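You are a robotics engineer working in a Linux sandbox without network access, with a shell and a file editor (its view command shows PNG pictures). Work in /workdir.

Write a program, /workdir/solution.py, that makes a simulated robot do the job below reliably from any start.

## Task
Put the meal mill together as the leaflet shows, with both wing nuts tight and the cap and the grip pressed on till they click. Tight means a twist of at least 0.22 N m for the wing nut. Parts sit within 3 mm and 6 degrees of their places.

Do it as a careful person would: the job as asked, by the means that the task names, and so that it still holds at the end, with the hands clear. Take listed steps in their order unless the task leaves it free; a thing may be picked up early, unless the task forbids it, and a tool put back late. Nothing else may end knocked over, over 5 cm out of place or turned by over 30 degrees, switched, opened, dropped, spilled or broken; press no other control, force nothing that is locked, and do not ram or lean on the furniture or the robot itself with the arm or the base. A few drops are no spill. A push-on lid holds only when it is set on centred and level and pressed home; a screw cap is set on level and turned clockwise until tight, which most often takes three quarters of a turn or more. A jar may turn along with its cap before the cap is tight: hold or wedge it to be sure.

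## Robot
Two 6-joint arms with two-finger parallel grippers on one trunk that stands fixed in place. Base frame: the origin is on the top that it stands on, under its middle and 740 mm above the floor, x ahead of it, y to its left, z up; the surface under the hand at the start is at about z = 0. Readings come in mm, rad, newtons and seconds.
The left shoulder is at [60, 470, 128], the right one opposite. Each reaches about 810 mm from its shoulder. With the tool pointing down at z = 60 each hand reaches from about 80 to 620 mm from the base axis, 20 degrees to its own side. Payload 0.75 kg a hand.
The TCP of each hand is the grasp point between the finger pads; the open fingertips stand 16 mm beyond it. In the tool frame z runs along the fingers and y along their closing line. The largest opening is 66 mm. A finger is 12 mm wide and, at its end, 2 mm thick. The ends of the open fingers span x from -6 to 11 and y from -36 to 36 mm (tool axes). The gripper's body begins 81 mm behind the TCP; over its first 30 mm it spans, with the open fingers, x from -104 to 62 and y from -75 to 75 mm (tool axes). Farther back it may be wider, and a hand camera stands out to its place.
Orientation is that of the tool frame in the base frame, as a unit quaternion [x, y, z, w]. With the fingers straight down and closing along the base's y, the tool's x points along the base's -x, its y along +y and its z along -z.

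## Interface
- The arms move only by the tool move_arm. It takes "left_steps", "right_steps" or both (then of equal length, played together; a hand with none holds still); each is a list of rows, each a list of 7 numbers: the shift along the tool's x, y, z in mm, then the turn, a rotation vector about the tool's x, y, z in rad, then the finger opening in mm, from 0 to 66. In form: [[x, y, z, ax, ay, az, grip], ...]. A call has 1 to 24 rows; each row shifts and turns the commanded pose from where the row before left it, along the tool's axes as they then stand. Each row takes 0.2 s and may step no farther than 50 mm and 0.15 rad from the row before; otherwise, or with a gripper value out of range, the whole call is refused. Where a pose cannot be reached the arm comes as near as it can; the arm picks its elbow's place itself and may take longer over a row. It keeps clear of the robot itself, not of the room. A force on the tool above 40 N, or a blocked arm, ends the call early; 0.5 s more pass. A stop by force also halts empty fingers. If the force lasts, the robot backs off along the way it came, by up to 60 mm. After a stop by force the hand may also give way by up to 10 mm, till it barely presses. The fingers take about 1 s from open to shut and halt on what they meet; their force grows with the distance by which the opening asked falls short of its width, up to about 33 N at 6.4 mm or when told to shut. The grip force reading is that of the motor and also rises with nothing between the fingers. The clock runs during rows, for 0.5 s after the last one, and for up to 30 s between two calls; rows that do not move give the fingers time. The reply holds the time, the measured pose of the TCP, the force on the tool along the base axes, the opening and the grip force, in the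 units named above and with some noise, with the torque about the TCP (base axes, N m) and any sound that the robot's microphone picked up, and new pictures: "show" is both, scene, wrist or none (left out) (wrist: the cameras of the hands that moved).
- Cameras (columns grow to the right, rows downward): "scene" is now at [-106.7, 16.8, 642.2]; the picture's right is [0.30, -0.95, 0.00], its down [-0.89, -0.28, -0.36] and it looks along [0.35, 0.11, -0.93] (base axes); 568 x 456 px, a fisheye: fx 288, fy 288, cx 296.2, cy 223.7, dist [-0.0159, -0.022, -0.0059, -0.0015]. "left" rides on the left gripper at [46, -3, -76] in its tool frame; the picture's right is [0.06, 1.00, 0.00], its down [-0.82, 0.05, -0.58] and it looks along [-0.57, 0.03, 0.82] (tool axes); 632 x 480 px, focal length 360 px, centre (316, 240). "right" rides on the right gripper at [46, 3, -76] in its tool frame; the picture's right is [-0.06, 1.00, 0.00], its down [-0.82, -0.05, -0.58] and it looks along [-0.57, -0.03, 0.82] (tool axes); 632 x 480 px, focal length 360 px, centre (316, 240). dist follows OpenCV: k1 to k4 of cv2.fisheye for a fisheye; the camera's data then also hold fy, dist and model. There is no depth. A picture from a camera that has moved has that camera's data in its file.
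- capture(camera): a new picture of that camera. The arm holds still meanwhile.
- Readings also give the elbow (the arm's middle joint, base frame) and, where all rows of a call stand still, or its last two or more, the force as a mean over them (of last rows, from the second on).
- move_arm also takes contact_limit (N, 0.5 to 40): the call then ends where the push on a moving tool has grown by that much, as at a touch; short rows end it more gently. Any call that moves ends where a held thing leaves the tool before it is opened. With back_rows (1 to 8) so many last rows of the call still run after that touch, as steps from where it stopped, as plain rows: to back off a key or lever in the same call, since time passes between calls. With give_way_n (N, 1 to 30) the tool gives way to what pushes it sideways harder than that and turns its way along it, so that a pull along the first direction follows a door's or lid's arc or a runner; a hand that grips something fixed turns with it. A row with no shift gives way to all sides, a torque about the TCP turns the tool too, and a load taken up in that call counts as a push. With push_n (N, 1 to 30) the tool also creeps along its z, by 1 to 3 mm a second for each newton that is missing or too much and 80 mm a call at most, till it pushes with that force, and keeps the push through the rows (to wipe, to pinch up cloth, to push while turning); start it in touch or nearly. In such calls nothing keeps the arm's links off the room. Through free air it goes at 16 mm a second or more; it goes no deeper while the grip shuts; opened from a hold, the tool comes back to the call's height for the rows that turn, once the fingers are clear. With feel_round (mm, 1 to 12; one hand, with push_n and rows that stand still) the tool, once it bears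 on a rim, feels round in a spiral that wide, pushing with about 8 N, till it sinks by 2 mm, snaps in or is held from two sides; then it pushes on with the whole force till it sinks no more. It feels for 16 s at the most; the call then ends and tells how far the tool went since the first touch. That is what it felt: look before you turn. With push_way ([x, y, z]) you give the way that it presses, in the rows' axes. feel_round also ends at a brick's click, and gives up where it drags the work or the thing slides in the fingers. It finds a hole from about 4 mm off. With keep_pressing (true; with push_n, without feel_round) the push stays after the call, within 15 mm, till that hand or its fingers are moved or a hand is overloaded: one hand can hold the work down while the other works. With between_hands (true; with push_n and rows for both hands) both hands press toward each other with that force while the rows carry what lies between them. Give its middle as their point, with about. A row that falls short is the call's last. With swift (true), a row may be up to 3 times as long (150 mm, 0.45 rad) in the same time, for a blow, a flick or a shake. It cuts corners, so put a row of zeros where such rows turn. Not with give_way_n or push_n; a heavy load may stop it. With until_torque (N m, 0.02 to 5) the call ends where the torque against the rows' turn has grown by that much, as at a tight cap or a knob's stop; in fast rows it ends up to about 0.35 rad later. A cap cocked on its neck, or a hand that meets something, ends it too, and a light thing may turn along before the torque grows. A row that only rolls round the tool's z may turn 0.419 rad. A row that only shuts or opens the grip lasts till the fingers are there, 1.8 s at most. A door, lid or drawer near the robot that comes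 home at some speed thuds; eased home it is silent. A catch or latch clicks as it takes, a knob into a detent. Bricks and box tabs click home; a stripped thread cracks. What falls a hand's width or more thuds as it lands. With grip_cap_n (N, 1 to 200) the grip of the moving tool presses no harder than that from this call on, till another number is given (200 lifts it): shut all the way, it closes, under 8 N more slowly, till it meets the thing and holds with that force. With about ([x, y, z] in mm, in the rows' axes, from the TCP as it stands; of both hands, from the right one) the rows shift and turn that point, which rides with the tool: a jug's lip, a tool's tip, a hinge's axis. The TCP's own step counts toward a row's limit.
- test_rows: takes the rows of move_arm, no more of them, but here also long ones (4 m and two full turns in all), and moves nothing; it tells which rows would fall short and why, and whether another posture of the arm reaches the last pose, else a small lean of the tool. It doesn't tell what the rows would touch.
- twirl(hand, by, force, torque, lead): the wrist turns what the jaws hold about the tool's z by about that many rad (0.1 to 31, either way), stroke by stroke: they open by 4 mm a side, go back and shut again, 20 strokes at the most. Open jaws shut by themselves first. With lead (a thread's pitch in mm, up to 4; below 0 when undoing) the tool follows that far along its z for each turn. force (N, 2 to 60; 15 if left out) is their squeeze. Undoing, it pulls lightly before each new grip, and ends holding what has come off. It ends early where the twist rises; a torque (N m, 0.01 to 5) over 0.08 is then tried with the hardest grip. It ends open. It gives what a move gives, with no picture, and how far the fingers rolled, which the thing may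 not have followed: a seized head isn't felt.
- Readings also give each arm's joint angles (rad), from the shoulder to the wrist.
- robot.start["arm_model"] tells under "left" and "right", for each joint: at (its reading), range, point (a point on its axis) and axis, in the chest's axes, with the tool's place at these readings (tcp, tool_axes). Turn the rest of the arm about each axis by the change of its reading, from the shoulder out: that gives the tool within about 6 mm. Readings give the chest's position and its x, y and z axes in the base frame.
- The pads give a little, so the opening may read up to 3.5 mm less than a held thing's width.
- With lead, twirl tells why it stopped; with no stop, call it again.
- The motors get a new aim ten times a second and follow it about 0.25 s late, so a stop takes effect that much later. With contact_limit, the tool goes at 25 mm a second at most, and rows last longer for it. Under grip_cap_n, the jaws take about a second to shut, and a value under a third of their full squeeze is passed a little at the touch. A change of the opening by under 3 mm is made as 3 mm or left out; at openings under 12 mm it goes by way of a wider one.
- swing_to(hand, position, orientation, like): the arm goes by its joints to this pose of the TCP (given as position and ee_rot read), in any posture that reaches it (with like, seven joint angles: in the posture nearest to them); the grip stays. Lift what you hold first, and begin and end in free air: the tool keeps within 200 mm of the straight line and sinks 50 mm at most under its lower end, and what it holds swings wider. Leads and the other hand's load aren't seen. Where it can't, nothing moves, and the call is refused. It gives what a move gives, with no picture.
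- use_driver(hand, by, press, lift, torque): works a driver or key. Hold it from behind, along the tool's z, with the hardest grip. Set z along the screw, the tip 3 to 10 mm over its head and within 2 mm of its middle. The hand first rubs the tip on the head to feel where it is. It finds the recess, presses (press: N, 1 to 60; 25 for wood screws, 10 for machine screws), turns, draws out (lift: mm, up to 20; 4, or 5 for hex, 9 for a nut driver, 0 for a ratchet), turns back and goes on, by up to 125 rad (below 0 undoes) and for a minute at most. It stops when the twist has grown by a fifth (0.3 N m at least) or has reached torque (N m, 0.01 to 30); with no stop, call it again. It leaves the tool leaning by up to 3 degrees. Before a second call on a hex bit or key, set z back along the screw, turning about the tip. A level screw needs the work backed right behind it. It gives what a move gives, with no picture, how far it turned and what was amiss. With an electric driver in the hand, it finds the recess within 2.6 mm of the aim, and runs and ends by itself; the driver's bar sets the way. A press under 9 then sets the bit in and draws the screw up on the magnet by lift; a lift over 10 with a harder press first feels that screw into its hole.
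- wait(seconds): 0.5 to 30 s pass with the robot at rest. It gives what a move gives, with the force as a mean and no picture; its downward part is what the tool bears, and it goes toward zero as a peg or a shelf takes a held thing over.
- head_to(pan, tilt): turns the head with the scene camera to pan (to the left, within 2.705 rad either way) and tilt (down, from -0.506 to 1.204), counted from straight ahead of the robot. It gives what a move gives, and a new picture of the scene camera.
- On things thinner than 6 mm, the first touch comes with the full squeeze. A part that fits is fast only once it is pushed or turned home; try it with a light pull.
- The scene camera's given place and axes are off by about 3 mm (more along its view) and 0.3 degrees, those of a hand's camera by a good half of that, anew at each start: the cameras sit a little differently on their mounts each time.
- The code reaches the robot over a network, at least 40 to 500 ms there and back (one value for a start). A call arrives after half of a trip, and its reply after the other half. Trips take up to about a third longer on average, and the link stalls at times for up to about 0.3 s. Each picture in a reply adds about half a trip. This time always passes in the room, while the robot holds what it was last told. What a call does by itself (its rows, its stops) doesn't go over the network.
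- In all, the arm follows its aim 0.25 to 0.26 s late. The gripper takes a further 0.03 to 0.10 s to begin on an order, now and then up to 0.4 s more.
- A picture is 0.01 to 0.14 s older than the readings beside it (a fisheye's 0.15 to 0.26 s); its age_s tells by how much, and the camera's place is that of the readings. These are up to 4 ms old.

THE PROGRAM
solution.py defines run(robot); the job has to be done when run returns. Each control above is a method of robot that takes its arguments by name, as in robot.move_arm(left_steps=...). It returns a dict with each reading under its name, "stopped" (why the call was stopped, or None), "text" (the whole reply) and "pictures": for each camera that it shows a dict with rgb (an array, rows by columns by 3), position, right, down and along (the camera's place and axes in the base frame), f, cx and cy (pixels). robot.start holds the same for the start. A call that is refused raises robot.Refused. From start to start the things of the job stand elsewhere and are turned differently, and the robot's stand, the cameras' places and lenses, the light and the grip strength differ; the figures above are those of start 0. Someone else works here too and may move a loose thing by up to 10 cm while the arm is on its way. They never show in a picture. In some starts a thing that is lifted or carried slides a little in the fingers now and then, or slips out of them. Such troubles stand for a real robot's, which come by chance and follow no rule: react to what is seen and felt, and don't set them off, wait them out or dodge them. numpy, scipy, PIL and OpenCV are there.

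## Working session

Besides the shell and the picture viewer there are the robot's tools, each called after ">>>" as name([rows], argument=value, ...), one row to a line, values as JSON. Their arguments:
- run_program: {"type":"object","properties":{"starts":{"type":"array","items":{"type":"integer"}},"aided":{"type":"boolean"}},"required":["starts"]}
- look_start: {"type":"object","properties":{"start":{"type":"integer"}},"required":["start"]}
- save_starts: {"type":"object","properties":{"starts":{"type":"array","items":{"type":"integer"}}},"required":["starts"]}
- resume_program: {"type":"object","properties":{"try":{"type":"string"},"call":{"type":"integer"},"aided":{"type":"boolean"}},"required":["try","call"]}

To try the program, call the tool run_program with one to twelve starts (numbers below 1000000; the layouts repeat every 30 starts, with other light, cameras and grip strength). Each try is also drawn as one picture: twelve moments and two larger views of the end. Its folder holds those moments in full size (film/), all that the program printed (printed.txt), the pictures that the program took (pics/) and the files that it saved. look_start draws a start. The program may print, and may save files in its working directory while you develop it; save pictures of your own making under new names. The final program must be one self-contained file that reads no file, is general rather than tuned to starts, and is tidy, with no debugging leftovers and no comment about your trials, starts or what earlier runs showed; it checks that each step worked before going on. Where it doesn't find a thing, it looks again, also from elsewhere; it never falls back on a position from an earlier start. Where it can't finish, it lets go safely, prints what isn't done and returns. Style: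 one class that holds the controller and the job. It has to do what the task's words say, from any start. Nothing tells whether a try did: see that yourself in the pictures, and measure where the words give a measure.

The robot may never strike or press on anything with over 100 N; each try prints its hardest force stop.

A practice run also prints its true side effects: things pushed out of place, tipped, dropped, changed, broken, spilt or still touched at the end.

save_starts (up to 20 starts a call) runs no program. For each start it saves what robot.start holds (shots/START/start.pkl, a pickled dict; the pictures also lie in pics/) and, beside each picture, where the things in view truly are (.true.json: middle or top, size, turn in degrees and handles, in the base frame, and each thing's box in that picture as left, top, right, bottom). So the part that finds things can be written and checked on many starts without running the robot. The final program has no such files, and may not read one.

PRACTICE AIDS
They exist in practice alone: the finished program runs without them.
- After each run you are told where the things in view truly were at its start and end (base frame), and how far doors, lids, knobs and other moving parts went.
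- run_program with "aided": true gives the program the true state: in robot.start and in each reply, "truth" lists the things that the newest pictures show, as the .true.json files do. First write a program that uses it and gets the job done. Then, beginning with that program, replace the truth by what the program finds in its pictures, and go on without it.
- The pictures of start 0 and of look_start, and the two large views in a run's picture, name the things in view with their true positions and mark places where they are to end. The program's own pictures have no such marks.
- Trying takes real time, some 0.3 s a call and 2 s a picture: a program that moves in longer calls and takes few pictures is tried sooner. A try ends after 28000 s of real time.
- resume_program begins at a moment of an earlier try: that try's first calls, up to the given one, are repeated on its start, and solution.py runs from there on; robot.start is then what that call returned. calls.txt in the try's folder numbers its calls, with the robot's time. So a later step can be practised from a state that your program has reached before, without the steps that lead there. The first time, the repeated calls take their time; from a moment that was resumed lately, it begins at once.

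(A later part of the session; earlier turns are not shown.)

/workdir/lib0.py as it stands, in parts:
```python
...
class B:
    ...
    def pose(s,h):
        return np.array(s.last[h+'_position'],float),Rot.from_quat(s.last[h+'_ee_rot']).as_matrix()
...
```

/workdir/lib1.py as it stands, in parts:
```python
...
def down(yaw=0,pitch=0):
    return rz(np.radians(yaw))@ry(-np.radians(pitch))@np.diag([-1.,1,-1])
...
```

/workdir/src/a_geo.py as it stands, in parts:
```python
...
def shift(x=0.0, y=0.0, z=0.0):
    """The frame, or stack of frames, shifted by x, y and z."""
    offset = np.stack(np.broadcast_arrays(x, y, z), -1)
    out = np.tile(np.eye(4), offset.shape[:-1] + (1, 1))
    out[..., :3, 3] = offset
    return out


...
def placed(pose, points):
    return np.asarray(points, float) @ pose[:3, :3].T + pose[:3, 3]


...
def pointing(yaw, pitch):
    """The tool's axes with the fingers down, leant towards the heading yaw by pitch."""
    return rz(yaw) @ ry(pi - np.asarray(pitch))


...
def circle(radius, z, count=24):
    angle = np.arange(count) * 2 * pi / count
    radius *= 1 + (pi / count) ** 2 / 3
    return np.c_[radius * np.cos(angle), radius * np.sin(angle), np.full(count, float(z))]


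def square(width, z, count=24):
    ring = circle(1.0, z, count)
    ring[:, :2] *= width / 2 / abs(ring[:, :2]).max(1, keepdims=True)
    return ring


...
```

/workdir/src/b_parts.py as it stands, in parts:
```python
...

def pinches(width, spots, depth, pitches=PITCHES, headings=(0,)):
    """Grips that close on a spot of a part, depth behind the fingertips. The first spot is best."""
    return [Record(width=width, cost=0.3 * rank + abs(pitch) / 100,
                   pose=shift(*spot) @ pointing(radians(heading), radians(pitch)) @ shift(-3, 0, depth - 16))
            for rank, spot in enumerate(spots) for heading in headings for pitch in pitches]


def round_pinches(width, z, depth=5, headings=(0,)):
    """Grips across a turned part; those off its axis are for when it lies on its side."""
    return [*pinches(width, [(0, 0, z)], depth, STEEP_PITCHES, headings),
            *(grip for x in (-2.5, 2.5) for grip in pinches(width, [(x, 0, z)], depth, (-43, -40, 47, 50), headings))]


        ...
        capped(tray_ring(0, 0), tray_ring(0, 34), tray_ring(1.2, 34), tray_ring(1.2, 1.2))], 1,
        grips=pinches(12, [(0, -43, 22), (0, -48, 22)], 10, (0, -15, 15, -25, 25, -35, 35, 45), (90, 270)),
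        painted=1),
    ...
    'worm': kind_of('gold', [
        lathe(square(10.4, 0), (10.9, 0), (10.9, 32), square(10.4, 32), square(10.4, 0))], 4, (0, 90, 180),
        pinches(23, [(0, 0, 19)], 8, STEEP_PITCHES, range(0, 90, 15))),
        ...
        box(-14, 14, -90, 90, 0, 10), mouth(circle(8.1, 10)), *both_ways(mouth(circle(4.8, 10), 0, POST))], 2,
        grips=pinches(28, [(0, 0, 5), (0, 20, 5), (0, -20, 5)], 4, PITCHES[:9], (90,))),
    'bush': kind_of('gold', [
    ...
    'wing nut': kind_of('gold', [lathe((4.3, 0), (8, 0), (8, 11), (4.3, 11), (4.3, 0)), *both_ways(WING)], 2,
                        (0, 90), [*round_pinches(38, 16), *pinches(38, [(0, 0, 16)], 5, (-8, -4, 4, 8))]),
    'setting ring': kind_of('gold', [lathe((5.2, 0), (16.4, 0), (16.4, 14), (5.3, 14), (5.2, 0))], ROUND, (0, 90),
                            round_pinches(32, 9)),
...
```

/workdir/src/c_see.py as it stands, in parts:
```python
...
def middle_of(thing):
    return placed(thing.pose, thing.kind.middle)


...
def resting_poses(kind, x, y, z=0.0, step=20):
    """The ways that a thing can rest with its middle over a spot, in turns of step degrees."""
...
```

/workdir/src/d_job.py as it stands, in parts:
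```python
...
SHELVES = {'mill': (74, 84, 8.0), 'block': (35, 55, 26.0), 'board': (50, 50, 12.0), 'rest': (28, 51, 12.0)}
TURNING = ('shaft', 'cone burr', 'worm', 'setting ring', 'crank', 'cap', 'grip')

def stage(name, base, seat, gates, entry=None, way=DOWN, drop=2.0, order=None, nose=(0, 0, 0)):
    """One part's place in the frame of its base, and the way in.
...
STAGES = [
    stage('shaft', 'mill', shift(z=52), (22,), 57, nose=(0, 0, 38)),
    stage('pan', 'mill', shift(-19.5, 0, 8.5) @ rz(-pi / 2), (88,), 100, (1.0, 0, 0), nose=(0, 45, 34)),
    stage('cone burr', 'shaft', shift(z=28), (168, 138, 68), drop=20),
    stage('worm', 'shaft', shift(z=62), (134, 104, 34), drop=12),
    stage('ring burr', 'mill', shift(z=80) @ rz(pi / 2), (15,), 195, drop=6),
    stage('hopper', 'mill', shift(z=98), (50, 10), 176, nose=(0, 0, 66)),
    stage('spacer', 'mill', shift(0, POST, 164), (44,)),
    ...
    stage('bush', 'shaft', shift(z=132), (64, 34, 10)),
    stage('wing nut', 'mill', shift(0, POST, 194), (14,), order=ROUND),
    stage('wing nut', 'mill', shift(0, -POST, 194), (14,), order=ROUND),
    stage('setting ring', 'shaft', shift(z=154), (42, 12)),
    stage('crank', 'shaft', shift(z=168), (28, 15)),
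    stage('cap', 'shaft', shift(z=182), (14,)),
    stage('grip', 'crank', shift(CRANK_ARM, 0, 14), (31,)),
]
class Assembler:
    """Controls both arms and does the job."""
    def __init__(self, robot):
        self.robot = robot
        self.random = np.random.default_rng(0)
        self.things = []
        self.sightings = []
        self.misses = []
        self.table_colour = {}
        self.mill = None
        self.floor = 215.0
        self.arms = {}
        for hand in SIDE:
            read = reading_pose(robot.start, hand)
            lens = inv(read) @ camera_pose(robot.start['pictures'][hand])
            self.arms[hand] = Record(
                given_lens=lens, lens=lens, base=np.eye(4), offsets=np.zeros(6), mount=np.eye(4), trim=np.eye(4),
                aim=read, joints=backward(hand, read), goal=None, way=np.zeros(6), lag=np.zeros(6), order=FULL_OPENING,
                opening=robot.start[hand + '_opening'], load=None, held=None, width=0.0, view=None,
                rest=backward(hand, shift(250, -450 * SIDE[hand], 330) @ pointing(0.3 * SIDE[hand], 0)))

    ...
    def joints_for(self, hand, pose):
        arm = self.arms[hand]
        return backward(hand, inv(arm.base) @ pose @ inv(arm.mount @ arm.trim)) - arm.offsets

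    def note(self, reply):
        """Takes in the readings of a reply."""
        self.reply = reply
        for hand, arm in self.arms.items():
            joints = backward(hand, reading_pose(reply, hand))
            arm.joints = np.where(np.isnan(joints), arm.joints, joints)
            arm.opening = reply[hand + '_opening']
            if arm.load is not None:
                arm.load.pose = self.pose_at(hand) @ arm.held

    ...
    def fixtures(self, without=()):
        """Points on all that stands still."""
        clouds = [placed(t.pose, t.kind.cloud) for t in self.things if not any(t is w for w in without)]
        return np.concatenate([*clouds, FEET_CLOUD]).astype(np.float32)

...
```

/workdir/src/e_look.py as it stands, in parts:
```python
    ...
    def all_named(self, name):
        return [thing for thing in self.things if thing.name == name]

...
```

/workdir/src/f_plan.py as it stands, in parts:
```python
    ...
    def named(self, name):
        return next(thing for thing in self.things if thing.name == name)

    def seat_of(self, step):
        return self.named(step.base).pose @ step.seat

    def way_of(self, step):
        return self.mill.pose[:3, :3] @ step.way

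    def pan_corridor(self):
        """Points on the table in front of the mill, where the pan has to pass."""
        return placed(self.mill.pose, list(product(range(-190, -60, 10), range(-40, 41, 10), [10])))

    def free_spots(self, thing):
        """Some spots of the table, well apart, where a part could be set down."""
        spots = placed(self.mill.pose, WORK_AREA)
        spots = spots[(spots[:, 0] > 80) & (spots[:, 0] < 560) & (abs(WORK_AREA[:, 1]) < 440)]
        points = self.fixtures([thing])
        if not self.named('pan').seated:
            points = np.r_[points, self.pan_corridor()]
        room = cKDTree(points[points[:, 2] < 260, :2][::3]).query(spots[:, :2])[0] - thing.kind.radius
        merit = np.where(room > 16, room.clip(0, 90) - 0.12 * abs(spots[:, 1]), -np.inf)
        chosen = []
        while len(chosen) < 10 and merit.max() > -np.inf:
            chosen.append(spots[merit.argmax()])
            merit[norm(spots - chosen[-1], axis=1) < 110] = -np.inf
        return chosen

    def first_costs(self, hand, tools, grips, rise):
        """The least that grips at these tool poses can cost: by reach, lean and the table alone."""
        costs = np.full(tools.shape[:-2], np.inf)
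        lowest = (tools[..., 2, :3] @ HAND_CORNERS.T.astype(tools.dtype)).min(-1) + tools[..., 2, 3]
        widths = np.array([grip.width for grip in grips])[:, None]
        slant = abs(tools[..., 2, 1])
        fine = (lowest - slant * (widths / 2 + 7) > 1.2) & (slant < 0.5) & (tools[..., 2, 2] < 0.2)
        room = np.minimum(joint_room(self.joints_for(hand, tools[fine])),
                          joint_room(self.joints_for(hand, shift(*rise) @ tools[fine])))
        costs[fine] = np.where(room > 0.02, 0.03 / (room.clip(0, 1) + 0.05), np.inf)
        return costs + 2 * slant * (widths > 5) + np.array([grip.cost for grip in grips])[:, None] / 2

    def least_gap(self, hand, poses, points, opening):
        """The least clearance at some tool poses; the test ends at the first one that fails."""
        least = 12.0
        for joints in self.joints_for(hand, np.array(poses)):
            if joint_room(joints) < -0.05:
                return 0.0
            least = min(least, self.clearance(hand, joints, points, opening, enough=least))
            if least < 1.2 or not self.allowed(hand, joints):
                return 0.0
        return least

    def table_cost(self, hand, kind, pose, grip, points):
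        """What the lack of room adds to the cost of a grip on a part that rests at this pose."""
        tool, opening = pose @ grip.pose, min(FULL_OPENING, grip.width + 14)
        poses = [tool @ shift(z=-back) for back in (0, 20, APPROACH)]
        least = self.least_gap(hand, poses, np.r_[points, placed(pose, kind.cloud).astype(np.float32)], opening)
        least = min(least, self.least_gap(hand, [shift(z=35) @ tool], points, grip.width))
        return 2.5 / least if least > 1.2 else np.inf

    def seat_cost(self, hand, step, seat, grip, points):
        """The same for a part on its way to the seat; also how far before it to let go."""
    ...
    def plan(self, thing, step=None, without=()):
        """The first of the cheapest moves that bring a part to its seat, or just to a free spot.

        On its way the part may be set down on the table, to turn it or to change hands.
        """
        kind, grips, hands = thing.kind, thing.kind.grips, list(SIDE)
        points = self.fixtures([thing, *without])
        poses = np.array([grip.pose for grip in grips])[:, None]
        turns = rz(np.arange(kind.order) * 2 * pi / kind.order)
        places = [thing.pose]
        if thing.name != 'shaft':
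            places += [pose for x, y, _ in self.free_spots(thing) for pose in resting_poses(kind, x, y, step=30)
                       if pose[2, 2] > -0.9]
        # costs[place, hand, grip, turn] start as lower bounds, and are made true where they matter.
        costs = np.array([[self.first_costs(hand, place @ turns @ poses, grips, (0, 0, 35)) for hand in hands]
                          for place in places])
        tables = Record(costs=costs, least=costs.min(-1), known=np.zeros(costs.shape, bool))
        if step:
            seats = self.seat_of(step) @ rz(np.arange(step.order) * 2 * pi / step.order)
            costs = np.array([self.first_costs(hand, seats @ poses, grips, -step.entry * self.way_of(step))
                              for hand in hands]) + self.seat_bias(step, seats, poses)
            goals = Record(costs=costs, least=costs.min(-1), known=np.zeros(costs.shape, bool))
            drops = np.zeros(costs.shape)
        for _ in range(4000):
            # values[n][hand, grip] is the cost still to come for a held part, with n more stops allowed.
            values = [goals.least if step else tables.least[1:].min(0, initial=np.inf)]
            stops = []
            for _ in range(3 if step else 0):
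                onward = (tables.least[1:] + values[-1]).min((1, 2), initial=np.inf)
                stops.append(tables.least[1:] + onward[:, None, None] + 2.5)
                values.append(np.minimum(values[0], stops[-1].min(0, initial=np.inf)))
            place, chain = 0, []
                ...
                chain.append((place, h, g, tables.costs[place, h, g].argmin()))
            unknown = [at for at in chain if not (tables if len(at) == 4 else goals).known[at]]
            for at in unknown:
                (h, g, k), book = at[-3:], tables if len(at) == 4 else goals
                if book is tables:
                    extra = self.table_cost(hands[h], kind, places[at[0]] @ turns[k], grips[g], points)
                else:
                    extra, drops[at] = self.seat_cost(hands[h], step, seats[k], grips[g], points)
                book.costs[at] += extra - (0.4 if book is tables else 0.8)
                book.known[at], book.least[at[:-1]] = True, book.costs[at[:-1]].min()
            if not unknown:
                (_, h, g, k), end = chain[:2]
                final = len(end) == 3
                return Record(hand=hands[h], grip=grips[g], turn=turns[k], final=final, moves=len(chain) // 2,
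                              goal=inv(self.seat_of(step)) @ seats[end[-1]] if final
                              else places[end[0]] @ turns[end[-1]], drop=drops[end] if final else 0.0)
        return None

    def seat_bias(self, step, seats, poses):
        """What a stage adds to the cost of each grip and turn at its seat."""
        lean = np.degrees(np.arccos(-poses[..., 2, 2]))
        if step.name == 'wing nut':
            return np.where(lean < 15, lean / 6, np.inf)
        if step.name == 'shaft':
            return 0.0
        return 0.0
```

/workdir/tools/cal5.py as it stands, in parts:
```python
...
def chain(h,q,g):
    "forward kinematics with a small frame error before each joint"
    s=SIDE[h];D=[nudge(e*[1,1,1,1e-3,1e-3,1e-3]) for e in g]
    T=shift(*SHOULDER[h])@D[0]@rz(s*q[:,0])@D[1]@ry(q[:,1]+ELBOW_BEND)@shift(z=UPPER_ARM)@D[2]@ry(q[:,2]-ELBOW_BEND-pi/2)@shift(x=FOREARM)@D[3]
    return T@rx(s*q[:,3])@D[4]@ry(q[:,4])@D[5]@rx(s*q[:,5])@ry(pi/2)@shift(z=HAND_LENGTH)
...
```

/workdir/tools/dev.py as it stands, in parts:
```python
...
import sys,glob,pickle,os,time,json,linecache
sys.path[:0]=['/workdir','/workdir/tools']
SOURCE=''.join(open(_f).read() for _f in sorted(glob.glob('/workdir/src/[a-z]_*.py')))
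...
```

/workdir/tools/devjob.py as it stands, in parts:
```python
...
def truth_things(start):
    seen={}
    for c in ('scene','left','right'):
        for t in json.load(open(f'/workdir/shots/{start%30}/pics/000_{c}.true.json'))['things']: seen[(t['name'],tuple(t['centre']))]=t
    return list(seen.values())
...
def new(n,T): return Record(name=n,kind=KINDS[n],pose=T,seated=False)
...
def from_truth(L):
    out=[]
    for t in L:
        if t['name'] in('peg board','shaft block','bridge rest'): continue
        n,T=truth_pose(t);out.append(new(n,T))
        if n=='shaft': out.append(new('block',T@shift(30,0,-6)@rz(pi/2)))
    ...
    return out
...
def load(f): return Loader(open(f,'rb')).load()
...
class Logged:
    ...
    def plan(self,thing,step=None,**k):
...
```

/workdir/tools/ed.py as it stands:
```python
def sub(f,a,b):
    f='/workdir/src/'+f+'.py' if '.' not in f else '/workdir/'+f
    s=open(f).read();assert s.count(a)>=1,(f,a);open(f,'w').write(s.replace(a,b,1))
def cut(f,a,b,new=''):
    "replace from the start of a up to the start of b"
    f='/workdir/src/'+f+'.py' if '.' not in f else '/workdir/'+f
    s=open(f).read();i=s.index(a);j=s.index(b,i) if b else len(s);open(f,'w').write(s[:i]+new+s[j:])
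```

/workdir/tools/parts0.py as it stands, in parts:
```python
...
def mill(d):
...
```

```bash
cd /workdir; cat > /tmp/e.py <<'E'
import sys;sys.path[:0]=['/workdir/tools']
from ed import *
sub('b_parts',"square(10.4, 32), square(10.4, 0))], 4, (0, 90, 180),","square(10.4, 32), square(10.4, 0))], 4, (0, 90),")
sub('d_job',"stage('hopper', 'mill', shift(z=98),","stage('hopper', 'mill', shift(z=98.4),")
sub('d_job',"shift(0, POST, 194), (14,), order=ROUND)","shift(0, POST, 202.5), (5.5,), 30, drop=0.5, order=ROUND)")
sub('d_job',"shift(0, -POST, 194), (14,), order=ROUND)","shift(0, -POST, 202.5), (5.5,), 30, drop=0.5, order=ROUND)")
sub('d_job',"shift(z=182), (14,))","shift(z=182), (14,), drop=0)")
sub('d_job',"shift(CRANK_ARM, 0, 14), (31,))","shift(CRANK_ARM, 0, 14), (31,), drop=0)")
sub('d_job',"TURNING = (","THREAD = 8.5\nTIGHT = 0.45\nTURNING = (")
sub('d_job',"        self.misses = []\n","        self.misses = []\n        self.failures = []\n        self.clicks = 0\n")
sub('d_job',"        self.reply = reply\n","        self.reply = reply\n        self.clicks += 'click' in reply['text']\n")
sub('f_plan',"            if least < 1.2 or not self.allowed(hand, joints):","            if least < 1.2:")
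sub('f_plan',"""        tables = Record(costs=costs,""","""        costs += np.array([[1.5 * sum(failure == (hand, id(grip)) for failure in self.failures) for grip in grips]
                           for hand in hands])[..., None]
        tables, allowed = Record(costs=costs,""")
sub('f_plan',"known=np.zeros(costs.shape, bool))\n        if step:","known=np.zeros(costs.shape, bool)), set()\n        if step:")
sub('f_plan',"""            if not unknown:
                (_, h, g, k), end""","""            for at in chain[:2] * (not unknown):
                if len(at) == 4 and at not in allowed:
                    hand, tool = hands[at[1]], places[at[0]] @ turns[at[3]] @ grips[at[2]].pose
                    allowed.add(at)
                    if not all(self.allowed(hand, self.joints_for(hand, tool @ shift(z=-back))) for back in (0, APPROACH)):
                        tables.costs[at], unknown = np.inf, [at]
                        tables.least[at[:-1]] = tables.costs[at[:-1]].min()
            if not unknown:
                (_, h, g, k), end""")
cut('f_plan',"        if step.name == 'shaft':\n            return 0.0",None,'''        if step.name == 'crank':
            return np.where(seats[:, :3, 0] @ self.mill.pose[:3, 1] < -0.7, 0.0, np.inf)
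        return 0.0

    def loose_parts(self, but=None):
        return [thing for thing in self.things if thing.kind.grips and not thing.seated and thing is not but]

    def blocker(self, thing, step):
        """The loose part that leaves no room to move this one, if there is such a part."""
        near = cKDTree(placed(thing.pose, thing.kind.cloud))
        if step and step.name == 'pan':
            near = cKDTree(np.r_[near.data, self.pan_corridor()])
        others = sorted(self.loose_parts(thing), key=lambda t: near.query(placed(t.pose, t.kind.cloud))[0].min())
        if self.plan(thing, step, others):
            return next(t for i, t in enumerate(others) if self.plan(thing, step, others[:i + 1]))
        return None

    def misplaced(self):
        """A loose part that lies in the pan's way, or that the finished mill would put out of reach."""
        ghosts = {'mill': self.mill}
        for step in STAGES[:9]:
            ghosts[step.name] = Record(name='', kind=KINDS[step.name], pose=ghosts[step.base].pose @ step.seat, seated=True)
        corridor, found = cKDTree(self.pan_corridor()[:, :2]), []
        self.things += list(ghosts.values())[1:]
        for thing in self.loose_parts():
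            points = placed(thing.pose, thing.kind.cloud)[:, :2]
            if thing.name not in ('shaft', 'pan') and (
                    corridor.query(points)[0].min() < 8 or norm(points - self.mill.pose[:2, 3], axis=1).min() < 160
                    and not self.plan(thing, without=self.loose_parts())):
                found.append(thing)
        self.things = [thing for thing in self.things if thing.name]
        return found
''')
sub('f_plan',"""    def pan_corridor(self):
        \"\"\"Points on the table in front of the mill, where the pan has to pass.\"\"\"
        return placed(self.mill.pose, list(product(range(-190, -60, 10), range(-40, 41, 10), [10])))""","""    def pan_corridor(self):
        \"\"\"Points on the table in front of the mill, where the pan has to pass.\"\"\"
        return placed(self.mill.pose, list(product(range(-190, -50, 5), range(-30, 31, 5), [10])))""")
sub('f_plan',"""        if not self.named('pan').seated:
            points = np.r_[points, self.pan_corridor()]""","""        if not any(pan.seated for pan in self.all_named('pan')):
            points = np.r_[points, self.pan_corridor() - (25, 0, 0)]
        points = np.r_[points, placed(self.mill.pose, circle(135, 0, 60))]""")
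sub('f_plan',"""        spots = spots[(spots[:, 0] > 80) & (spots[:, 0] < 560) & (abs(WORK_AREA[:, 1]) < 440)]""","""        spots = spots[(spots[:, 0] > 80) & (spots[:, 0] < 560) & (abs(WORK_AREA[:, 1]) < 440)
                      & (norm(WORK_AREA, axis=1) > 135)]""")
sub('f_plan',"""        return next(thing for thing in self.things if thing.name == name)""","""        return self.all_named(name)[0]""")
E
python /tmp/e.py
cat > tools/plan_test.py <<'E'
from devjob import *
class Fake:
    def __init__(s,r): s.start=r;s.n=0
    def test_rows(s,**k): s.n+=1;return {'text':''}
def pitch_of(g): return round(np.degrees(np.arctan2(-g.pose[2,0],-g.pose[2,2])))
def world(s):
    MM=pickle.load(open('/workdir/mills.pkl','rb'));r=pickle.load(open(f'/workdir/shots/{s}/start.pkl','rb'));a=Assembler(Fake(r))
    for arm in a.arms.values(): arm.joints=arm.rest
    a.floor=0.0;a.mill=Record(name='mill',kind=KINDS['mill'],pose=MM[s],seated=True);a.things=[a.mill,new('tin',MM[s]@shift(268,-490))]
    a.things+=from_truth(truth_things(s));return a
def clear(a,t,out,depth=0):
    m=a.plan(t)
    if m is None:
        b=a.blocker(t,None)
        if b is None or depth>1: out.append('STUCK-'+t.name);return False
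        if not clear(a,b,out,depth+1): return False
        return clear(a,t,out,depth+1)
    t.pose=m.goal;out.append('[%s]'%t.name);return True
if __name__=='__main__':
  for s in map(int,sys.argv[1:]):
    a=world(s);out=[];t00=time.time()
    for t in a.misplaced(): clear(a,t,out)
    for st in STAGES:
        l=[t for t in a.things if t.name==st.name and not t.seated]
        if not l: out.append(st.name+':absent');continue
        t=max(l,key=lambda t:t.pose[1,3]*np.sign(st.seat[1,3]));t0=time.time();txt=st.name[:4]+':'
        for k in range(7):
            m=a.plan(t,st)
            if m is None:
                b=a.blocker(t,st)
                if b is not None and clear(a,b,out): continue
                txt+='NONE';t.pose=a.seat_of(st);break
            txt+='%s%d'%(m.hand[0],pitch_of(m.grip))+('d%d'%m.drop if m.drop>2 else '')+('' if m.final else '>')
            t.pose=a.seat_of(st)@m.goal if m.final else m.goal
            if m.final: break
        if st.name=='shaft': t.pose=a.seat_of(st)@rz(-pi/2)
        t.seated=True
        if os.environ.get('V') or 'NONE' in txt or '>' in txt or time.time()-t0>3: out.append(txt+('(%.0fs)'%(time.time()-t0) if time.time()-t0>3 else ''))
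    print(s,a.mill.pose[:2,3].round(),' '.join(out),'%.0fs'%(time.time()-t00),'tests',a.robot.n,flush=True)
E
export OMP_NUM_THREADS=1 OPENBLAS_NUM_THREADS=1; (python tools/plan_test.py $(seq 0 14) > /tmp/p1.txt 2>&1 &) ; python tools/plan_test.py $(seq 15 29) > /tmp/p2.txt 2>&1; sleep 20; cat /tmp/p1.txt /tmp/p2.txt
```

```text
0 [340. -27.] wing:l47>l-4 wing:l47>r0 cran:l33>r-12 16s tests 5
1 [337.  69.] [cap] pan:NONE spacer:absent wing:l47>l0 wing:l84>r47>r-12 14s tests 5
2 [345. -30.] [spacer] STUCK-wing nut wing:l47>l-4 wing:NONE 11s tests 4
3 [341. -28.] [bush] pan:r0>r-15 wing:l84>l47>l-4 wing:l-84>l47>r0 cran:l-40>r-12 21s tests 2
4 [349. -26.] [worm] pan:r0>r-15 ring:r0>r54d6(7s) wing:l50>l-4 wing:l47>r0 18s tests 2
5 [342. -26.] [cap] wing:l47>l-4 wing:r84>r47>r0 19s tests 1
6 [290. -79.] [worm] STUCK-bridge pan:NONE wing:l50>r-8 wing:l47>r0 15s tests 7
7 [336. -28.] [spacer] [spacer] STUCK-bridge bush:r140>r-40(4s) wing:l47>l-4 wing:r84>r47>r0 cran:r-12>r-12 22s tests 0
8 [ 342. -138.] STUCK-bridge spac:l0>r-12(4s) wing:l84>r47>r0 wing:l-40>r0 grip:l-33>r12 15s tests 4
9 [340. -27.] [cone burr] wing:l-33>l-4 wing:l-40>r0 14s tests 3
10 [342.  69.] STUCK-hopper [wing nut] wing:l50>l0 wing:l47>r-12 9s tests 4
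11 [336. -28.] [worm] STUCK-bridge wing:l47>l-4 wing:l47>r0 12s tests 2
12 [347. -33.] [wing nut] pan:r15>r-15 wing:l-40>l-8 wing:l47>r0 18s tests 2
13 [345.  74.] [wing nut] wing:l47>l0 wing:NONE 14s tests 4
14 [339. -33.] pan:r0>r-15 wing:l47>l-4 wing:l-84>l47>r0 cran:r12>r-12 16s tests 4
15 [344.  68.] [ring burr] STUCK-bridge wing:l47>l0 wing:l84>r47>r-12 cap:absent 24s tests 4
16 [337. -26.] STUCK-bridge [crank] wing:l-40>l-4 wing:l84>r47>r0 11s tests 2
17 [332. -30.] wing:l-84>l47>l-4 wing:l47>r0 12s tests 2
18 [342.  69.] [crank] ring:r0>l54d6(7s) wing:l47>l0 wing:l47>r-12 17s tests 5
19 [ 332. -131.] spacer:absent wing:l47>r0 wing:l-40>r0 grip:l54>r0 13s tests 6
20 [340.  24.] pan:NONE wing:l54>l0 wing:l-40>r-4 12s tests 2
21 [ 346. -134.] [worm] STUCK-bridge pan:NONE spac:l0>r0 wing:l47>r0 wing:l47>r0 grip:l46>r0 13s tests 4
22 [344. 173.] pan:r-15>l-15 cone:l50(4s) brid:NONE wing:l47>l0 wing:l84>l47>l0 cap:absent 13s tests 3
23 [334. -25.] STUCK-ring burr STUCK-ring burr pan:NONE(24s) wing:l50>l-4 wing:l84>l47>r0 65s tests 4
24 [340. -23.] [cone burr] STUCK-bridge wing:l47>l-4 wing:l47>r0 cran:r0>r-12 17s tests 2
25 [291.  23.] [cone burr] [wing nut] pan:NONE wing:r47>r0 19s tests 2
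26 [343.  25.] [bush] wing:NONE wing:l47>r-4 24s tests 5
27 [334.  19.] STUCK-bridge wing:l47>l0 wing:l47>r0 cran:l12>l-24 17s tests 5
28 [349. -32.] STUCK-wing nut STUCK-grip wing:l47>l-4 wing:NONE grip:NONE 19s tests 2
29 [294. -80.] [cone burr] STUCK-bridge [grip] wing:l-84>l47>r-8(5s) wing:l84>l47>r0 23s tests 4
```

```bash
cd /workdir; cat > /tmp/t.py <<'E'
import sys;sys.path[:0]=['/workdir/tools']
from plan_test import *
def why(s,name,idx=0):
    a=world(s);st=[x for x in STAGES if x.name==name][0];t=sorted([x for x in a.things if x.name==name],key=lambda t:norm(t.pose[:2,3]-a.mill.pose[:2,3]))[idx];K=t.kind
    pts=a.fixtures(a.loose_parts());poses=np.array([g.pose for g in K.grips])[:,None];turns=rz(np.arange(K.order)*2*pi/K.order)
    print(s,name,'mill',a.mill.pose[:2,3].round(),'rel',(middle_of(t)-a.mill.pose[:3,3]).round(),'yaw',round(np.degrees(np.arctan2(t.pose[1,1],t.pose[0,1]))-90),'zaxis',t.pose[:3,2].round(1))
    for h in SIDE:
        c=a.first_costs(h,t.pose@turns@poses,K.grips,(0,0,35));ok=[(g,k) for g,k in zip(*np.nonzero(np.isfinite(c)))]
        ok2=[(g,k) for g,k in ok if a.table_cost(h,K,t.pose@turns[k],K.grips[g],pts)<np.inf]
        out='   %s pick reach %d free %d %s'%(h,len(ok),len(ok2),sorted({pitch_of(K.grips[g]) for g,k in ok2}))
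        if st.base=='mill':
            seats=a.seat_of(st)@rz(np.arange(st.order)*2*pi/st.order);c=a.first_costs(h,seats@poses,K.grips,-st.entry*a.way_of(st));ok=[(g,k) for g,k in zip(*np.nonzero(np.isfinite(c)))][:200]
            if name!='wing nut': out+=' | seat reach %d free %s'%(len(ok),[(int(g),pitch_of(K.grips[g])) for g,k in ok if a.seat_cost(h,st,seats[k],K.grips[g],pts)[0]<np.inf][:12])
        print(out)
    print('   spots',len(a.free_spots(t)))
for s in (1,6,20,21,23,25): why(s,'pan')
for s in (2,13,26,28): why(s,'wing nut')
why(28,'grip');why(23,'ring burr');why(22,'bridge')
E
python /tmp/t.py
```

```text
1 pan mill [337.  69.] rel [   5. -140.   17.] yaw -130 zaxis [0. 0. 1.]
   left pick reach 18 free 0 [] | seat reach 30 free [(2, 15), (4, 25), (6, 35), (9, -15), (11, -25), (17, 15), (19, 25), (21, 35), (24, -15), (26, -25)]
   right pick reach 30 free 0 [] | seat reach 18 free [(2, 15), (4, 25), (6, 35), (9, -15), (11, -25), (17, 15), (19, 25), (21, 35), (24, -15), (26, -25)]
   spots 8
6 pan mill [290. -79.] rel [195.  81.  17.] yaw 89 zaxis [0. 0. 1.]
   left pick reach 4 free 0 [] | seat reach 21 free [(2, 15), (9, -15), (17, 15), (24, -15)]
   right pick reach 3 free 0 [] | seat reach 30 free [(2, 15), (4, 25), (6, 35), (9, -15), (11, -25), (17, 15), (19, 25), (21, 35), (24, -15), (26, -25)]
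   spots 6
20 pan mill [340.  24.] rel [208.   6.  17.] yaw 70 zaxis [0. 0. 1.]
   left pick reach 3 free 0 [] | seat reach 30 free [(2, 15), (4, 25), (6, 35), (9, -15), (17, 15), (19, 25), (24, -15)]
   right pick reach 0 free 0 [] | seat reach 27 free [(2, 15), (4, 25), (6, 35), (9, -15), (17, 15), (19, 25), (24, -15)]
   spots 7
21 pan mill [ 346. -134.] rel [   0. -165.   17.] yaw -192 zaxis [0. 0. 1.]
   left pick reach 0 free 0 [] | seat reach 0 free []
   right pick reach 30 free 0 [] | seat reach 30 free [(2, 15), (4, 25), (6, 35), (7, 45), (9, -15), (11, -25), (13, -35), (17, 15), (19, 25), (21, 35), (22, 45), (24, -15)]
   spots 7
23 pan mill [334. -25.] rel [ -24. -193.   17.] yaw -82 zaxis [0. 0. 1.]
   left pick reach 0 free 0 [] | seat reach 30 free [(2, 15), (4, 25), (9, -15), (17, 15), (19, 25), (24, -15)]
   right pick reach 30 free 21 [-35, -25, -15, 0, 15, 25, 35, 45] | seat reach 30 free [(2, 15), (4, 25), (9, -15), (17, 15), (19, 25), (24, -15)]
   spots 6
25 pan mill [291.  23.] rel [  14. -452.   17.] yaw 23 zaxis [0. 0. 1.]
   left pick reach 0 free 0 [] | seat reach 30 free [(2, 15), (17, 15)]
   right pick reach 30 free 21 [-35, -25, -15, 0, 15, 25, 35, 45] | seat reach 30 free [(2, 15), (17, 15)]
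   spots 7
2 wing nut mill [345. -30.] rel [-102.   20.    8.] yaw 68 zaxis [0.4 0.9 0. ]
   left pick reach 12 free 0 []
   right pick reach 2 free 0 []
   spots 10
13 wing nut mill [345.  74.] rel [-72.   9.  16.] yaw -153 zaxis [-0.9 -0.5  0. ]
   left pick reach 21 free 7 [-43, -40, 46, 47, 50, 54, 62]
   right pick reach 21 free 7 [-43, -40, 46, 47, 50, 54, 62]
   spots 10
26 wing nut mill [343.  25.] rel [-116.  245.    8.] yaw 86 zaxis [0.1 1.  0. ]
   left pick reach 12 free 12 [-84, -72, -43, -40, 46, 47, 50, 54, 62, 72, 84]
   right pick reach 0 free 0 []
   spots 10
28 wing nut mill [349. -32.] rel [-77.  61.  16.] yaw -88 zaxis [ 0. -1.  0.]
   left pick reach 6 free 0 []
   right pick reach 21 free 0 []
   spots 10
28 grip mill [349. -32.] rel [108.  10.  15.] yaw -173 zaxis [-1.  -0.1  0.1]
   left pick reach 16 free 0 []
   right pick reach 20 free 0 []
   spots 10
23 ring burr mill [334. -25.] rel [-193.  -18.   14.] yaw -212 zaxis [0. 0. 1.]
   left pick reach 370 free 262 [-44, -40, -33, -24, -12, 0, 12, 24, 33, 40, 46, 50, 54] | seat reach 179 free [(49, -44), (50, 46), (52, 54), (53, -50), (54, -60), (55, 62), (56, -72), (57, 72), (59, 84), (67, -40), (68, 40), (69, -44)]
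   right pick reach 420 free 296 [-44, -40, -33, -24, -12, 0, 12, 24, 33, 40, 46, 50, 54] | seat reach 200 free [(54, -60), (55, 62), (56, -72), (57, 72), (59, 84), (69, -44), (72, 54), (73, -50), (74, -60), (75, 62), (76, -72), (77, 72)]
   spots 10
22 bridge mill [344. 173.] rel [ 130. -232.   17.] yaw 8 zaxis [0. 0. 1.]
   left pick reach 13 free 13 [-40, -33, -24, 24, 33, 40] | seat reach 36 free [(0, 0), (0, 0), (1, -12), (1, -12), (2, 12), (2, 12), (3, -24), (4, 24), (5, -33), (6, 33), (7, -40), (8, 40)]
   right pick reach 27 free 27 [-40, -33, -24, -12, 0, 12, 24, 33, 40] | seat reach 0 free []
   spots 2
```

```bash
cd /workdir; cat > /tmp/e.py <<'E'
import sys;sys.path[:0]=['/workdir/tools']
from ed import *
sub('b_parts',"""        grips=pinches(12, [(0, -43, 22), (0, -48, 22)], 10, (0, -15, 15, -25, 25, -35, 35, 45), (90, 270)),""",
"""        grips=[*pinches(12, [(0, -43, 22), (0, -48, 22)], 10, (0, -8, 8, -15, 15, -20, 20, -25, 25, -35, 35, 45), (90, 270)),
               *pinches(58, [(0, 10, 24), (0, -12, 24), (0, 35, 24)], 8, PITCHES, (90, 270), 0.5),
               *pinches(1.2, [(0, 59.4, 27)], 8, PITCHES, (0, 180), 1.0)],""")
sub('b_parts',"""def pinches(width, spots, depth, pitches=PITCHES, headings=(0,)):""","""def pinches(width, spots, depth, pitches=PITCHES, headings=(0,), cost=0.0, axes=np.eye(4)):""")
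sub('b_parts',"""cost=0.3 * rank + abs(pitch) / 100,
                   pose=shift(*spot) @ pointing(""","""cost=cost + 0.3 * rank + abs(pitch) / 100,
                   pose=shift(*spot) @ axes @ pointing(""")
sub('b_parts',"""grips=pinches(28, [(0, 0, 5), (0, 20, 5), (0, -20, 5)], 4, PITCHES[:9], (90,))),""","""grips=[*pinches(28, [(0, 0, 5), (0, 20, 5), (0, -20, 5)], 4, PITCHES[:9], (90,)),
               *pinches(28, [(0, 0, 8), (0, 35, 8), (0, -35, 8)], 3, PITCHES[:9], (90,), 0.6)]),""")
sub('b_parts',"""(0, 90), [*round_pinches(38, 16), *pinches(38, [(0, 0, 16)], 5, (-8, -4, 4, 8))]),""","""(0, 90), [*round_pinches(38, 16),
                                  *pinches(18, [(0, 12, 12), (0, -12, 12)], 4, PITCHES[:7], (90, 270), 1.0, ry(-pi / 2))]),""")
sub('d_job',"""    stage('shaft', 'mill', shift(z=52), (22,), 57, nose=(0, 0, 38)),
""","")
sub('d_job',"""    stage('cone burr',""","""    stage('shaft', 'mill', shift(z=52), (22,), 57, nose=(0, 0, 38)),
    stage('cone burr',""")
cut('f_plan',"    def free_spots(","    def first_costs(",'''    def free_places(self, thing):
        """Some poses on the table, well apart, in which a part could be set down."""
        kind, spots = thing.kind, placed(self.mill.pose, WORK_AREA)
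        spots = spots[(spots[:, 0] > 80) & (spots[:, 0] < 560) & (abs(WORK_AREA[:, 1]) < 440)]
        points = np.r_[self.fixtures([thing]), placed(self.mill.pose, [circle(r, 0, 60) for r in (60, 115)])[0:2].reshape(-1, 3)]
        if not any(pan.seated for pan in self.all_named('pan')):
            points = np.r_[points, self.pan_corridor(), self.pan_corridor() - (30, 0, 0)]
        near = cKDTree(points[points[:, 2] < 260, :2])
        room = near.query(spots[:, :2])[0]
        merit = np.where(room > 30, room.clip(0, 90 + kind.radius) - 0.12 * abs(spots[:, 1]), -np.inf)
        places = []
        for _ in range(12):
            if merit.max() > -np.inf:
                spot = spots[merit.argmax()]
                merit[norm(spots - spot, axis=1) < 100] = -np.inf
                places += [pose for pose in resting_poses(kind, *spot[:2], step=30) if pose[2, 2] > -0.9
                           and near.query(placed(pose, kind.cloud[::5])[:, :2])[0].min() > 20]
        return places

''')
sub('f_plan',"""        places = [thing.pose]
        if thing.name != 'shaft':
            places += [pose for x, y, _ in self.free_spots(thing) for pose in resting_poses(kind, x, y, step=30)
                       if pose[2, 2] > -0.9]
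""","""        places = [thing.pose, *self.free_places(thing)]
""")
sub('f_plan',"""                          for place in places])
""","""                          + np.array(0.8 * (place[2, 2] < 0.9)) for place in places])
""")
sub('f_plan',"""        lean = np.degrees(np.arccos(-poses[..., 2, 2]))
        if step.name == 'wing nut':
            return np.where(lean < 15, lean / 6, np.inf)
        if step.name == 'crank':
            return np.where(seats[:, :3, 0] @ self.mill.pose[:3, 1] < -0.7, 0.0, np.inf)
        return 0.0
""","""        if step.name == 'crank':
            return np.where(seats[:, :3, 0] @ self.mill.pose[:3, 1] < -0.7, 0.0, np.inf)
        if step.name == 'pan':
            return np.where(poses[..., 1, 3] < -25, 0.0, np.inf)
        return np.where(abs(poses[..., 2, 1]) < 0.6, 0.0, np.inf)
""")
cut('f_plan',"    def misplaced(",None,'''    def can_pick(self, thing, points):
        """Whether some hand could take a part with room to spare, among these points."""
        kind = thing.kind
        poses = thing.pose @ rz(np.arange(kind.order) * 2 * pi / kind.order)
        for hand in SIDE:
            costs = self.first_costs(hand, poses @ np.array([grip.pose for grip in kind.grips])[:, None], kind.grips,
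                                     (0, 0, 35))
            if any(self.table_cost(hand, kind, poses[k], kind.grips[g], points) < 0.6
                   for g, k in zip(*np.nonzero(costs < np.inf))):
                return True
        return False

    def misplaced(self):
        """The loose parts that lie in the pan's way, or that the growing mill would put out of reach."""
        corridor, points = cKDTree(self.pan_corridor()[:, :2]), self.fixtures(self.loose_parts())
        seats, found = {'mill': self.mill.pose}, []
        for step in STAGES:
            for thing in self.all_named(step.name) * (step.name not in seats and step.name != 'pan'):
                if not thing.seated and (corridor.query(placed(thing.pose, thing.kind.cloud)[:, :2])[0].min() < 8
                                         or not self.can_pick(thing, points)):
                    found.append(thing)
            seats[step.name] = seats[step.base] @ step.seat
            points = np.r_[points, placed(seats[step.name], KINDS[step.name].cloud).astype(np.float32)]
        return found
''')
E
python /tmp/e.py
export OMP_NUM_THREADS=1 OPENBLAS_NUM_THREADS=1; (python tools/plan_test.py $(seq 0 14) > /tmp/p1.txt 2>&1 &) ; python tools/plan_test.py $(seq 15 29) > /tmp/p2.txt 2>&1; sleep 20; cat /tmp/p1.txt /tmp/p2.txt
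```

```text
0 [340. -27.] [ring burr] [wing nut] [wing nut] [setting ring] [crank] [cap] 32s tests 7
1 [337.  69.] [ring burr] [wing nut] [wing nut] [setting ring] [cap] pan:r0>r-15 spacer:absent 34s tests 4
2 [345. -30.] [ring burr] [spacer] [wing nut] [wing nut] [setting ring] [cap] 31s tests 2
3 [341. -28.] [ring burr] [bush] [wing nut] [wing nut] [setting ring] [crank] [cap] pan:r0>r-15 37s tests 4
4 [349. -26.] [worm] [ring burr] [spacer] [wing nut] [wing nut] [setting ring] [cap] 36s tests 4
5 [342. -26.] [ring burr] [wing nut] [wing nut] [setting ring] [crank] [cap] wing:l-72>r-40 cap:r-24(3s) 36s tests 3
6 [290. -79.] [worm] [ring burr] [wing nut] [wing nut] [setting ring] [cap] pan:r-12>r-20 31s tests 6
7 [336. -28.] [ring burr] [spacer] [spacer] [bush] [wing nut] [wing nut] [setting ring] [crank] [cap] 34s tests 1
8 [ 342. -138.] [ring burr] [wing nut] [setting ring] [cap] spac:l0>r0 grip:l-33>r12 24s tests 4
9 [340. -27.] [cone burr] [ring burr] [wing nut] [setting ring] [cap] 28s tests 3
10 [342.  69.] [ring burr] [wing nut] [wing nut] [setting ring] [cap] 30s tests 4
11 [336. -28.] [worm] [ring burr] [wing nut] [wing nut] [setting ring] [cap] 28s tests 2
12 [347. -33.] [ring burr] [spacer] [wing nut] [wing nut] [setting ring] [cap] 36s tests 3
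13 [345.  74.] [ring burr] [wing nut] [wing nut] [setting ring] [cap] cone:l-50d3(3s) 29s tests 4
14 [339. -33.] [ring burr] [wing nut] [wing nut] [setting ring] [crank] [cap] cap:r-12(3s) 37s tests 2
15 [344.  68.] [ring burr] [wing nut] [wing nut] [setting ring] cap:absent 29s tests 4
16 [337. -26.] [ring burr] [wing nut] [wing nut] [setting ring] [crank] [cap] cran:l0>r-12 30s tests 3
17 [332. -30.] [ring burr] [wing nut] [wing nut] [setting ring] [cap] 31s tests 4
18 [342.  69.] [ring burr] [spacer] [wing nut] [wing nut] [setting ring] [crank] [cap] 37s tests 5
19 [ 332. -131.] [ring burr] [wing nut] [wing nut] [setting ring] [cap] cone:r50d3(3s) spacer:absent grip:l54>r0 31s tests 4
20 [340.  24.] [ring burr] [wing nut] [setting ring] [cap] pan:l-24>l-15 32s tests 3
21 [ 346. -134.] [worm] [ring burr] [wing nut] [wing nut] [setting ring] [cap] pan:r0>r-15 cone:r-50(3s) spac:l0>r0 wing:l0>r12 grip:l-33>r0 28s tests 5
22 [344. 173.] [ring burr] [wing nut] [wing nut] [setting ring] pan:r-8>l-15 cone:l50(3s) brid:r-12>l0 cap:absent 28s tests 3
23 [334. -25.] STUCK-ring burr [wing nut] [wing nut] [setting ring] [cap] STUCK-ring burr pan:NONE(22s) 65s tests 4
24 [340. -23.] [cone burr] [ring burr] [spacer] [wing nut] [wing nut] [setting ring] [cap] cran:r0>r-12 33s tests 3
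25 [291.  23.] [cone burr] [ring burr] [wing nut] [wing nut] [setting ring] [cap] 29s tests 1
26 [343.  25.] [ring burr] [bush] [wing nut] [wing nut] [setting ring] [cap] ring:r0>l54d6(10s) 42s tests 7
27 [334.  19.] [ring burr] [spacer] [wing nut] [wing nut] [setting ring] [crank] [cap] 31s tests 6
28 [349. -32.] [ring burr] [wing nut] [wing nut] [setting ring] [cap] STUCK-grip cap:r-12(3s) grip:NONE 33s tests 2
29 [294. -80.] [cone burr] [ring burr] [wing nut] [wing nut] [setting ring] [cap] 36s tests 4
```

```bash
cd /workdir; cat > /tmp/e.py <<'E'
import sys;sys.path[:0]=['/workdir/tools']
from ed import *
sub('f_plan',"kind.grips[g], points) < 0.6","kind.grips[g], points) < np.inf")
sub('f_plan',"Whether some hand could take a part with room to spare, among these points.","Whether some hand could take a part up among these points.")
E
python /tmp/e.py; cat > /tmp/t.py <<'E'
import sys;sys.path[:0]=['/workdir/tools']
from plan_test import *
a=world(23);t=a.named('ring burr');print(middle_of(t),t.pose[:3,:3])
print([(x.name,middle_of(x).round()) for x in a.things if norm(middle_of(x)[:2]-middle_of(t)[:2])<200])
n=[0,0,0];f=a.table_cost
def g(h,k,p,gr,pts):
    r=f(h,k,p,gr,pts);own=norm(p[:2,3]-t.pose[:2,3])<1;n[0 if own else 1]+=1;n[2]+=r<np.inf;return r
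a.table_cost=g
t0=time.time();print(a.plan(t),n,time.time()-t0,len(a.free_places(t)))
n[:]=[0,0,0];t0=time.time();m=a.plan(t,None,a.loose_parts());print(m is None,n,time.time()-t0)
E
python /tmp/t.py
```

```text
[141. -43.  14.] [[-0.85 -0.53  0.  ]
 [ 0.53 -0.85  0.  ]
 [ 0.    0.    1.  ]]
[('mill', array([327., -25., 104.])), ('cone burr', array([200.,  48.,  17.])), ('ring burr', array([141., -43.,  14.])), ('spacer', array([270.,  71.,  10.])), ('setting ring', array([ 191., -209.,    7.]))]
None [476, 4000, 4261] 12.300647258758545 66
True [476, 4000, 4340] 9.611916780471802
```

```bash
cd /workdir; cat > /tmp/e.py <<'E'
import sys;sys.path[:0]=['/workdir/tools']
from ed import *
sub('f_plan',"        for _ in range(4000):","        for count in range(4000):")
sub('f_plan',"book.costs[at] += extra - (0.4 if book is tables else 0.8)","book.costs[at] += max(extra - (0.4 if book is tables else 0.8) - count / 250, -0.1)")
E
python /tmp/e.py
export OMP_NUM_THREADS=1 OPENBLAS_NUM_THREADS=1; (V=1 python tools/plan_test.py $(seq 0 14) > /tmp/p1.txt 2>&1 &) ; V=1 python tools/plan_test.py $(seq 15 29) > /tmp/p2.txt 2>&1; sleep 20; cat /tmp/p1.txt /tmp/p2.txt | sed -E 's/[a-z]+:([lr])/\1/g' | cut -c1-200
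```

```text
0 [340. -27.] r-15 r-12 r-50 r40 r54d6 l0 l0 l-43 r-24 l50 l47 l47 r-12 l33>r-12 r-12 l54 9s tests 7
1 [337.  69.] [cap] r0>r-15 l0 r-50d3 l40 r54d6 l0 l0 spacer:absent r-40 l-44 l47 l84 r-43 l12 l12 l46 8s tests 3
2 [345. -30.] [spacer] [wing nut] r-15 r24 r50 r40 r54d6 l0 l-40 r0 r-24 l50 l47 r47 l-43 r-12 r-40 l62 8s tests 5
3 [341. -28.] [bush] r0>r-15 l24 r-50 r40 r54d6 l0 l-40 l-43 r-24 r46 l84 r-84 r-40 l-24>l-40 r-24 l54 10s tests 2
4 [349. -26.] [worm] r-8 l24 r50d3 l40 r0>r54d6 l0 l47 r-40 r-24 l-43 l50 l47 r-40 r-12 r-40 l-60 10s tests 2
5 [342. -26.] [cap] r-15 l24 r-50 r40 r54d6 l0 l0 l-40 r-24 r50 l47 r84 r-43 r-33 l-44 l54 8s tests 1
6 [290. -79.] [worm] r-12>r-15 r24 r46d13 r33d6 r54d6 r0 l-12 l54 r0 l50 l50 l47 r0 r0 r0 l72 10s tests 9
7 [336. -28.] [spacer] [spacer] r-15 l24 r50 r40 r54d6 l0 l0 r0 r24 r140>r-72 l47 r84 r-12 r-12>r-12 r-12 r-33 9s tests 0
8 [ 342. -138.] r-15 r0 r46d13 r33d6 r54d6 r0 l50 l0>r0 r0 l54 l84 r84 r0 r0 r0 l-33>r12 8s tests 8
9 [340. -27.] [cone burr] r-15 l24 l50 r40 r54d6 l0 l0 l-44 r-24 l-43 l-33 l-40 r-12 r12 r-24 l54 8s tests 1
10 [342.  69.] [wing nut] l-15 l0 l50d3 r50 r54d6 l0 l0 l-43 r-40 l-44 l47 l50 l-12 r-33 r-43 l46 7s tests 4
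11 [336. -28.] [worm] r-15 l24 r-50 r40 r54d6 r20 l0 r-24 r-24 l50 l47 l47 r-12 r-12 r12 l54 7s tests 4
12 [347. -33.] [wing nut] r20 l24 r50d3 r40 r54d6 l0 l12 r-40 r-24 l50 l-40 r-84 r-40 r-12 r-12 l-84 9s tests 3
13 [345.  74.] [wing nut] l-15 l0 l-50d3 r54 l54d6 l0 l-12 l-12 r-40 l47 l47 l24 r-44 r-33 r-44 l-72 8s tests 6
14 [339. -33.] l8 l24 r-50d3 r40 r54d6 l0 l-12 r-12 r-24 l50 l47 l-84 r12 r12>r-12 r-12 l-72 9s tests 4
15 [344.  68.] [ring burr] r-15 l0 r54 l40 l54d6 l0 l0 l-40 r-40 l46 l47 l84 r-33 r-33 cap:absent l46 7s tests 4
16 [337. -26.] [crank] r-15 l24 r-50 r40 r54d6 l0 l0 l-40 r-24 l54 l-40 l84 r-40 r-12 r-12 r-33 7s tests 2
17 [332. -30.] r-15 l24 r50 r40 l54d6 r0 l0 l-40 r24 l54 l-84 l47 r-12 r-12 r-40 l54 7s tests 4
18 [342.  69.] [crank] r-15 l0 r-50d3 l40 r12>l54d6(3s) l0 l0 l-43 l-40 l12 l47 l47 r-44 l-12 l-12 l-40 10s tests 7
19 [ 332. -131.] r-15 r0 r-50 r33d6 r54d6 r0 r-40 spacer:absent r0 r-40 l47 l-84 r0 r0 r0 l54>r0 9s tests 6
20 [340.  24.] l-24>l-15 l12 r50 r40 r54d6 l0 l0 l33 r-33 r47 l84 l-40 r-43 r-24 r-44 l46 7s tests 3
21 [ 346. -134.] [worm] r0>r-15 r0 r-50 r33d6 r54d6 r0 l-43 l0>r0 r0 r0 l47 l47>r0 r-12 r0 r0 l-33>r0 10s tests 5
22 [344. 173.] r-8>l-15 l0 l46d13 l33d6 l54d6 l0 l0 l0 r-12>l0 l0 l47 l84 l0 l0 cap:absent l46 7s tests 3
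23 [334. -25.] [ring burr] r-15 l24 l54 r40 r54d6 r20 l0 l40 r-24 l50 l84 l84 r-12 r-12 r-12 l-72 9s tests 6
24 [340. -23.] [cone burr] r-15 l24 r50 r40 r54d6 l0 l0 l50 r-24 l47 l47 l47 l-33 r0>r-12 r-43 l-72 8s tests 2
25 [291.  23.] [cone burr] r20 l0 l-50d3 r40 r54d6 l0 l0 l-44 r-24 l-12 r-84>l50 r47 r-43 r-12 r-43 l-40 9s tests 2
26 [343.  25.] [bush] r-15 l12 r54d3 r40 r54d6 l0 l-12 r0 r-33 r-43 l-72>r47 l47 r-24 r-24 r-43 l46 9s tests 7
27 [334.  19.] r-15 l-12 r-50 r40 r54d6 l0 l-84 r-12 r-24 r-40 l47 l47 r-40 l12>l-24 r-44 l-60 8s tests 5
28 [349. -32.] STUCK-grip r-15 l24 r50 r40 r54d6 l0 l33 r-40 r24 r-43 l47 r-84>r47 r-12 r-12 r-43 grip:NONE 10s tests 3
29 [294. -80.] [cone burr] r20 r24 r50d3 r33d6 r54d6 r0 l-40 r-44 r0 r50 l-72>l47 l84 r0 r0 r0 l72 10s tests 6
```

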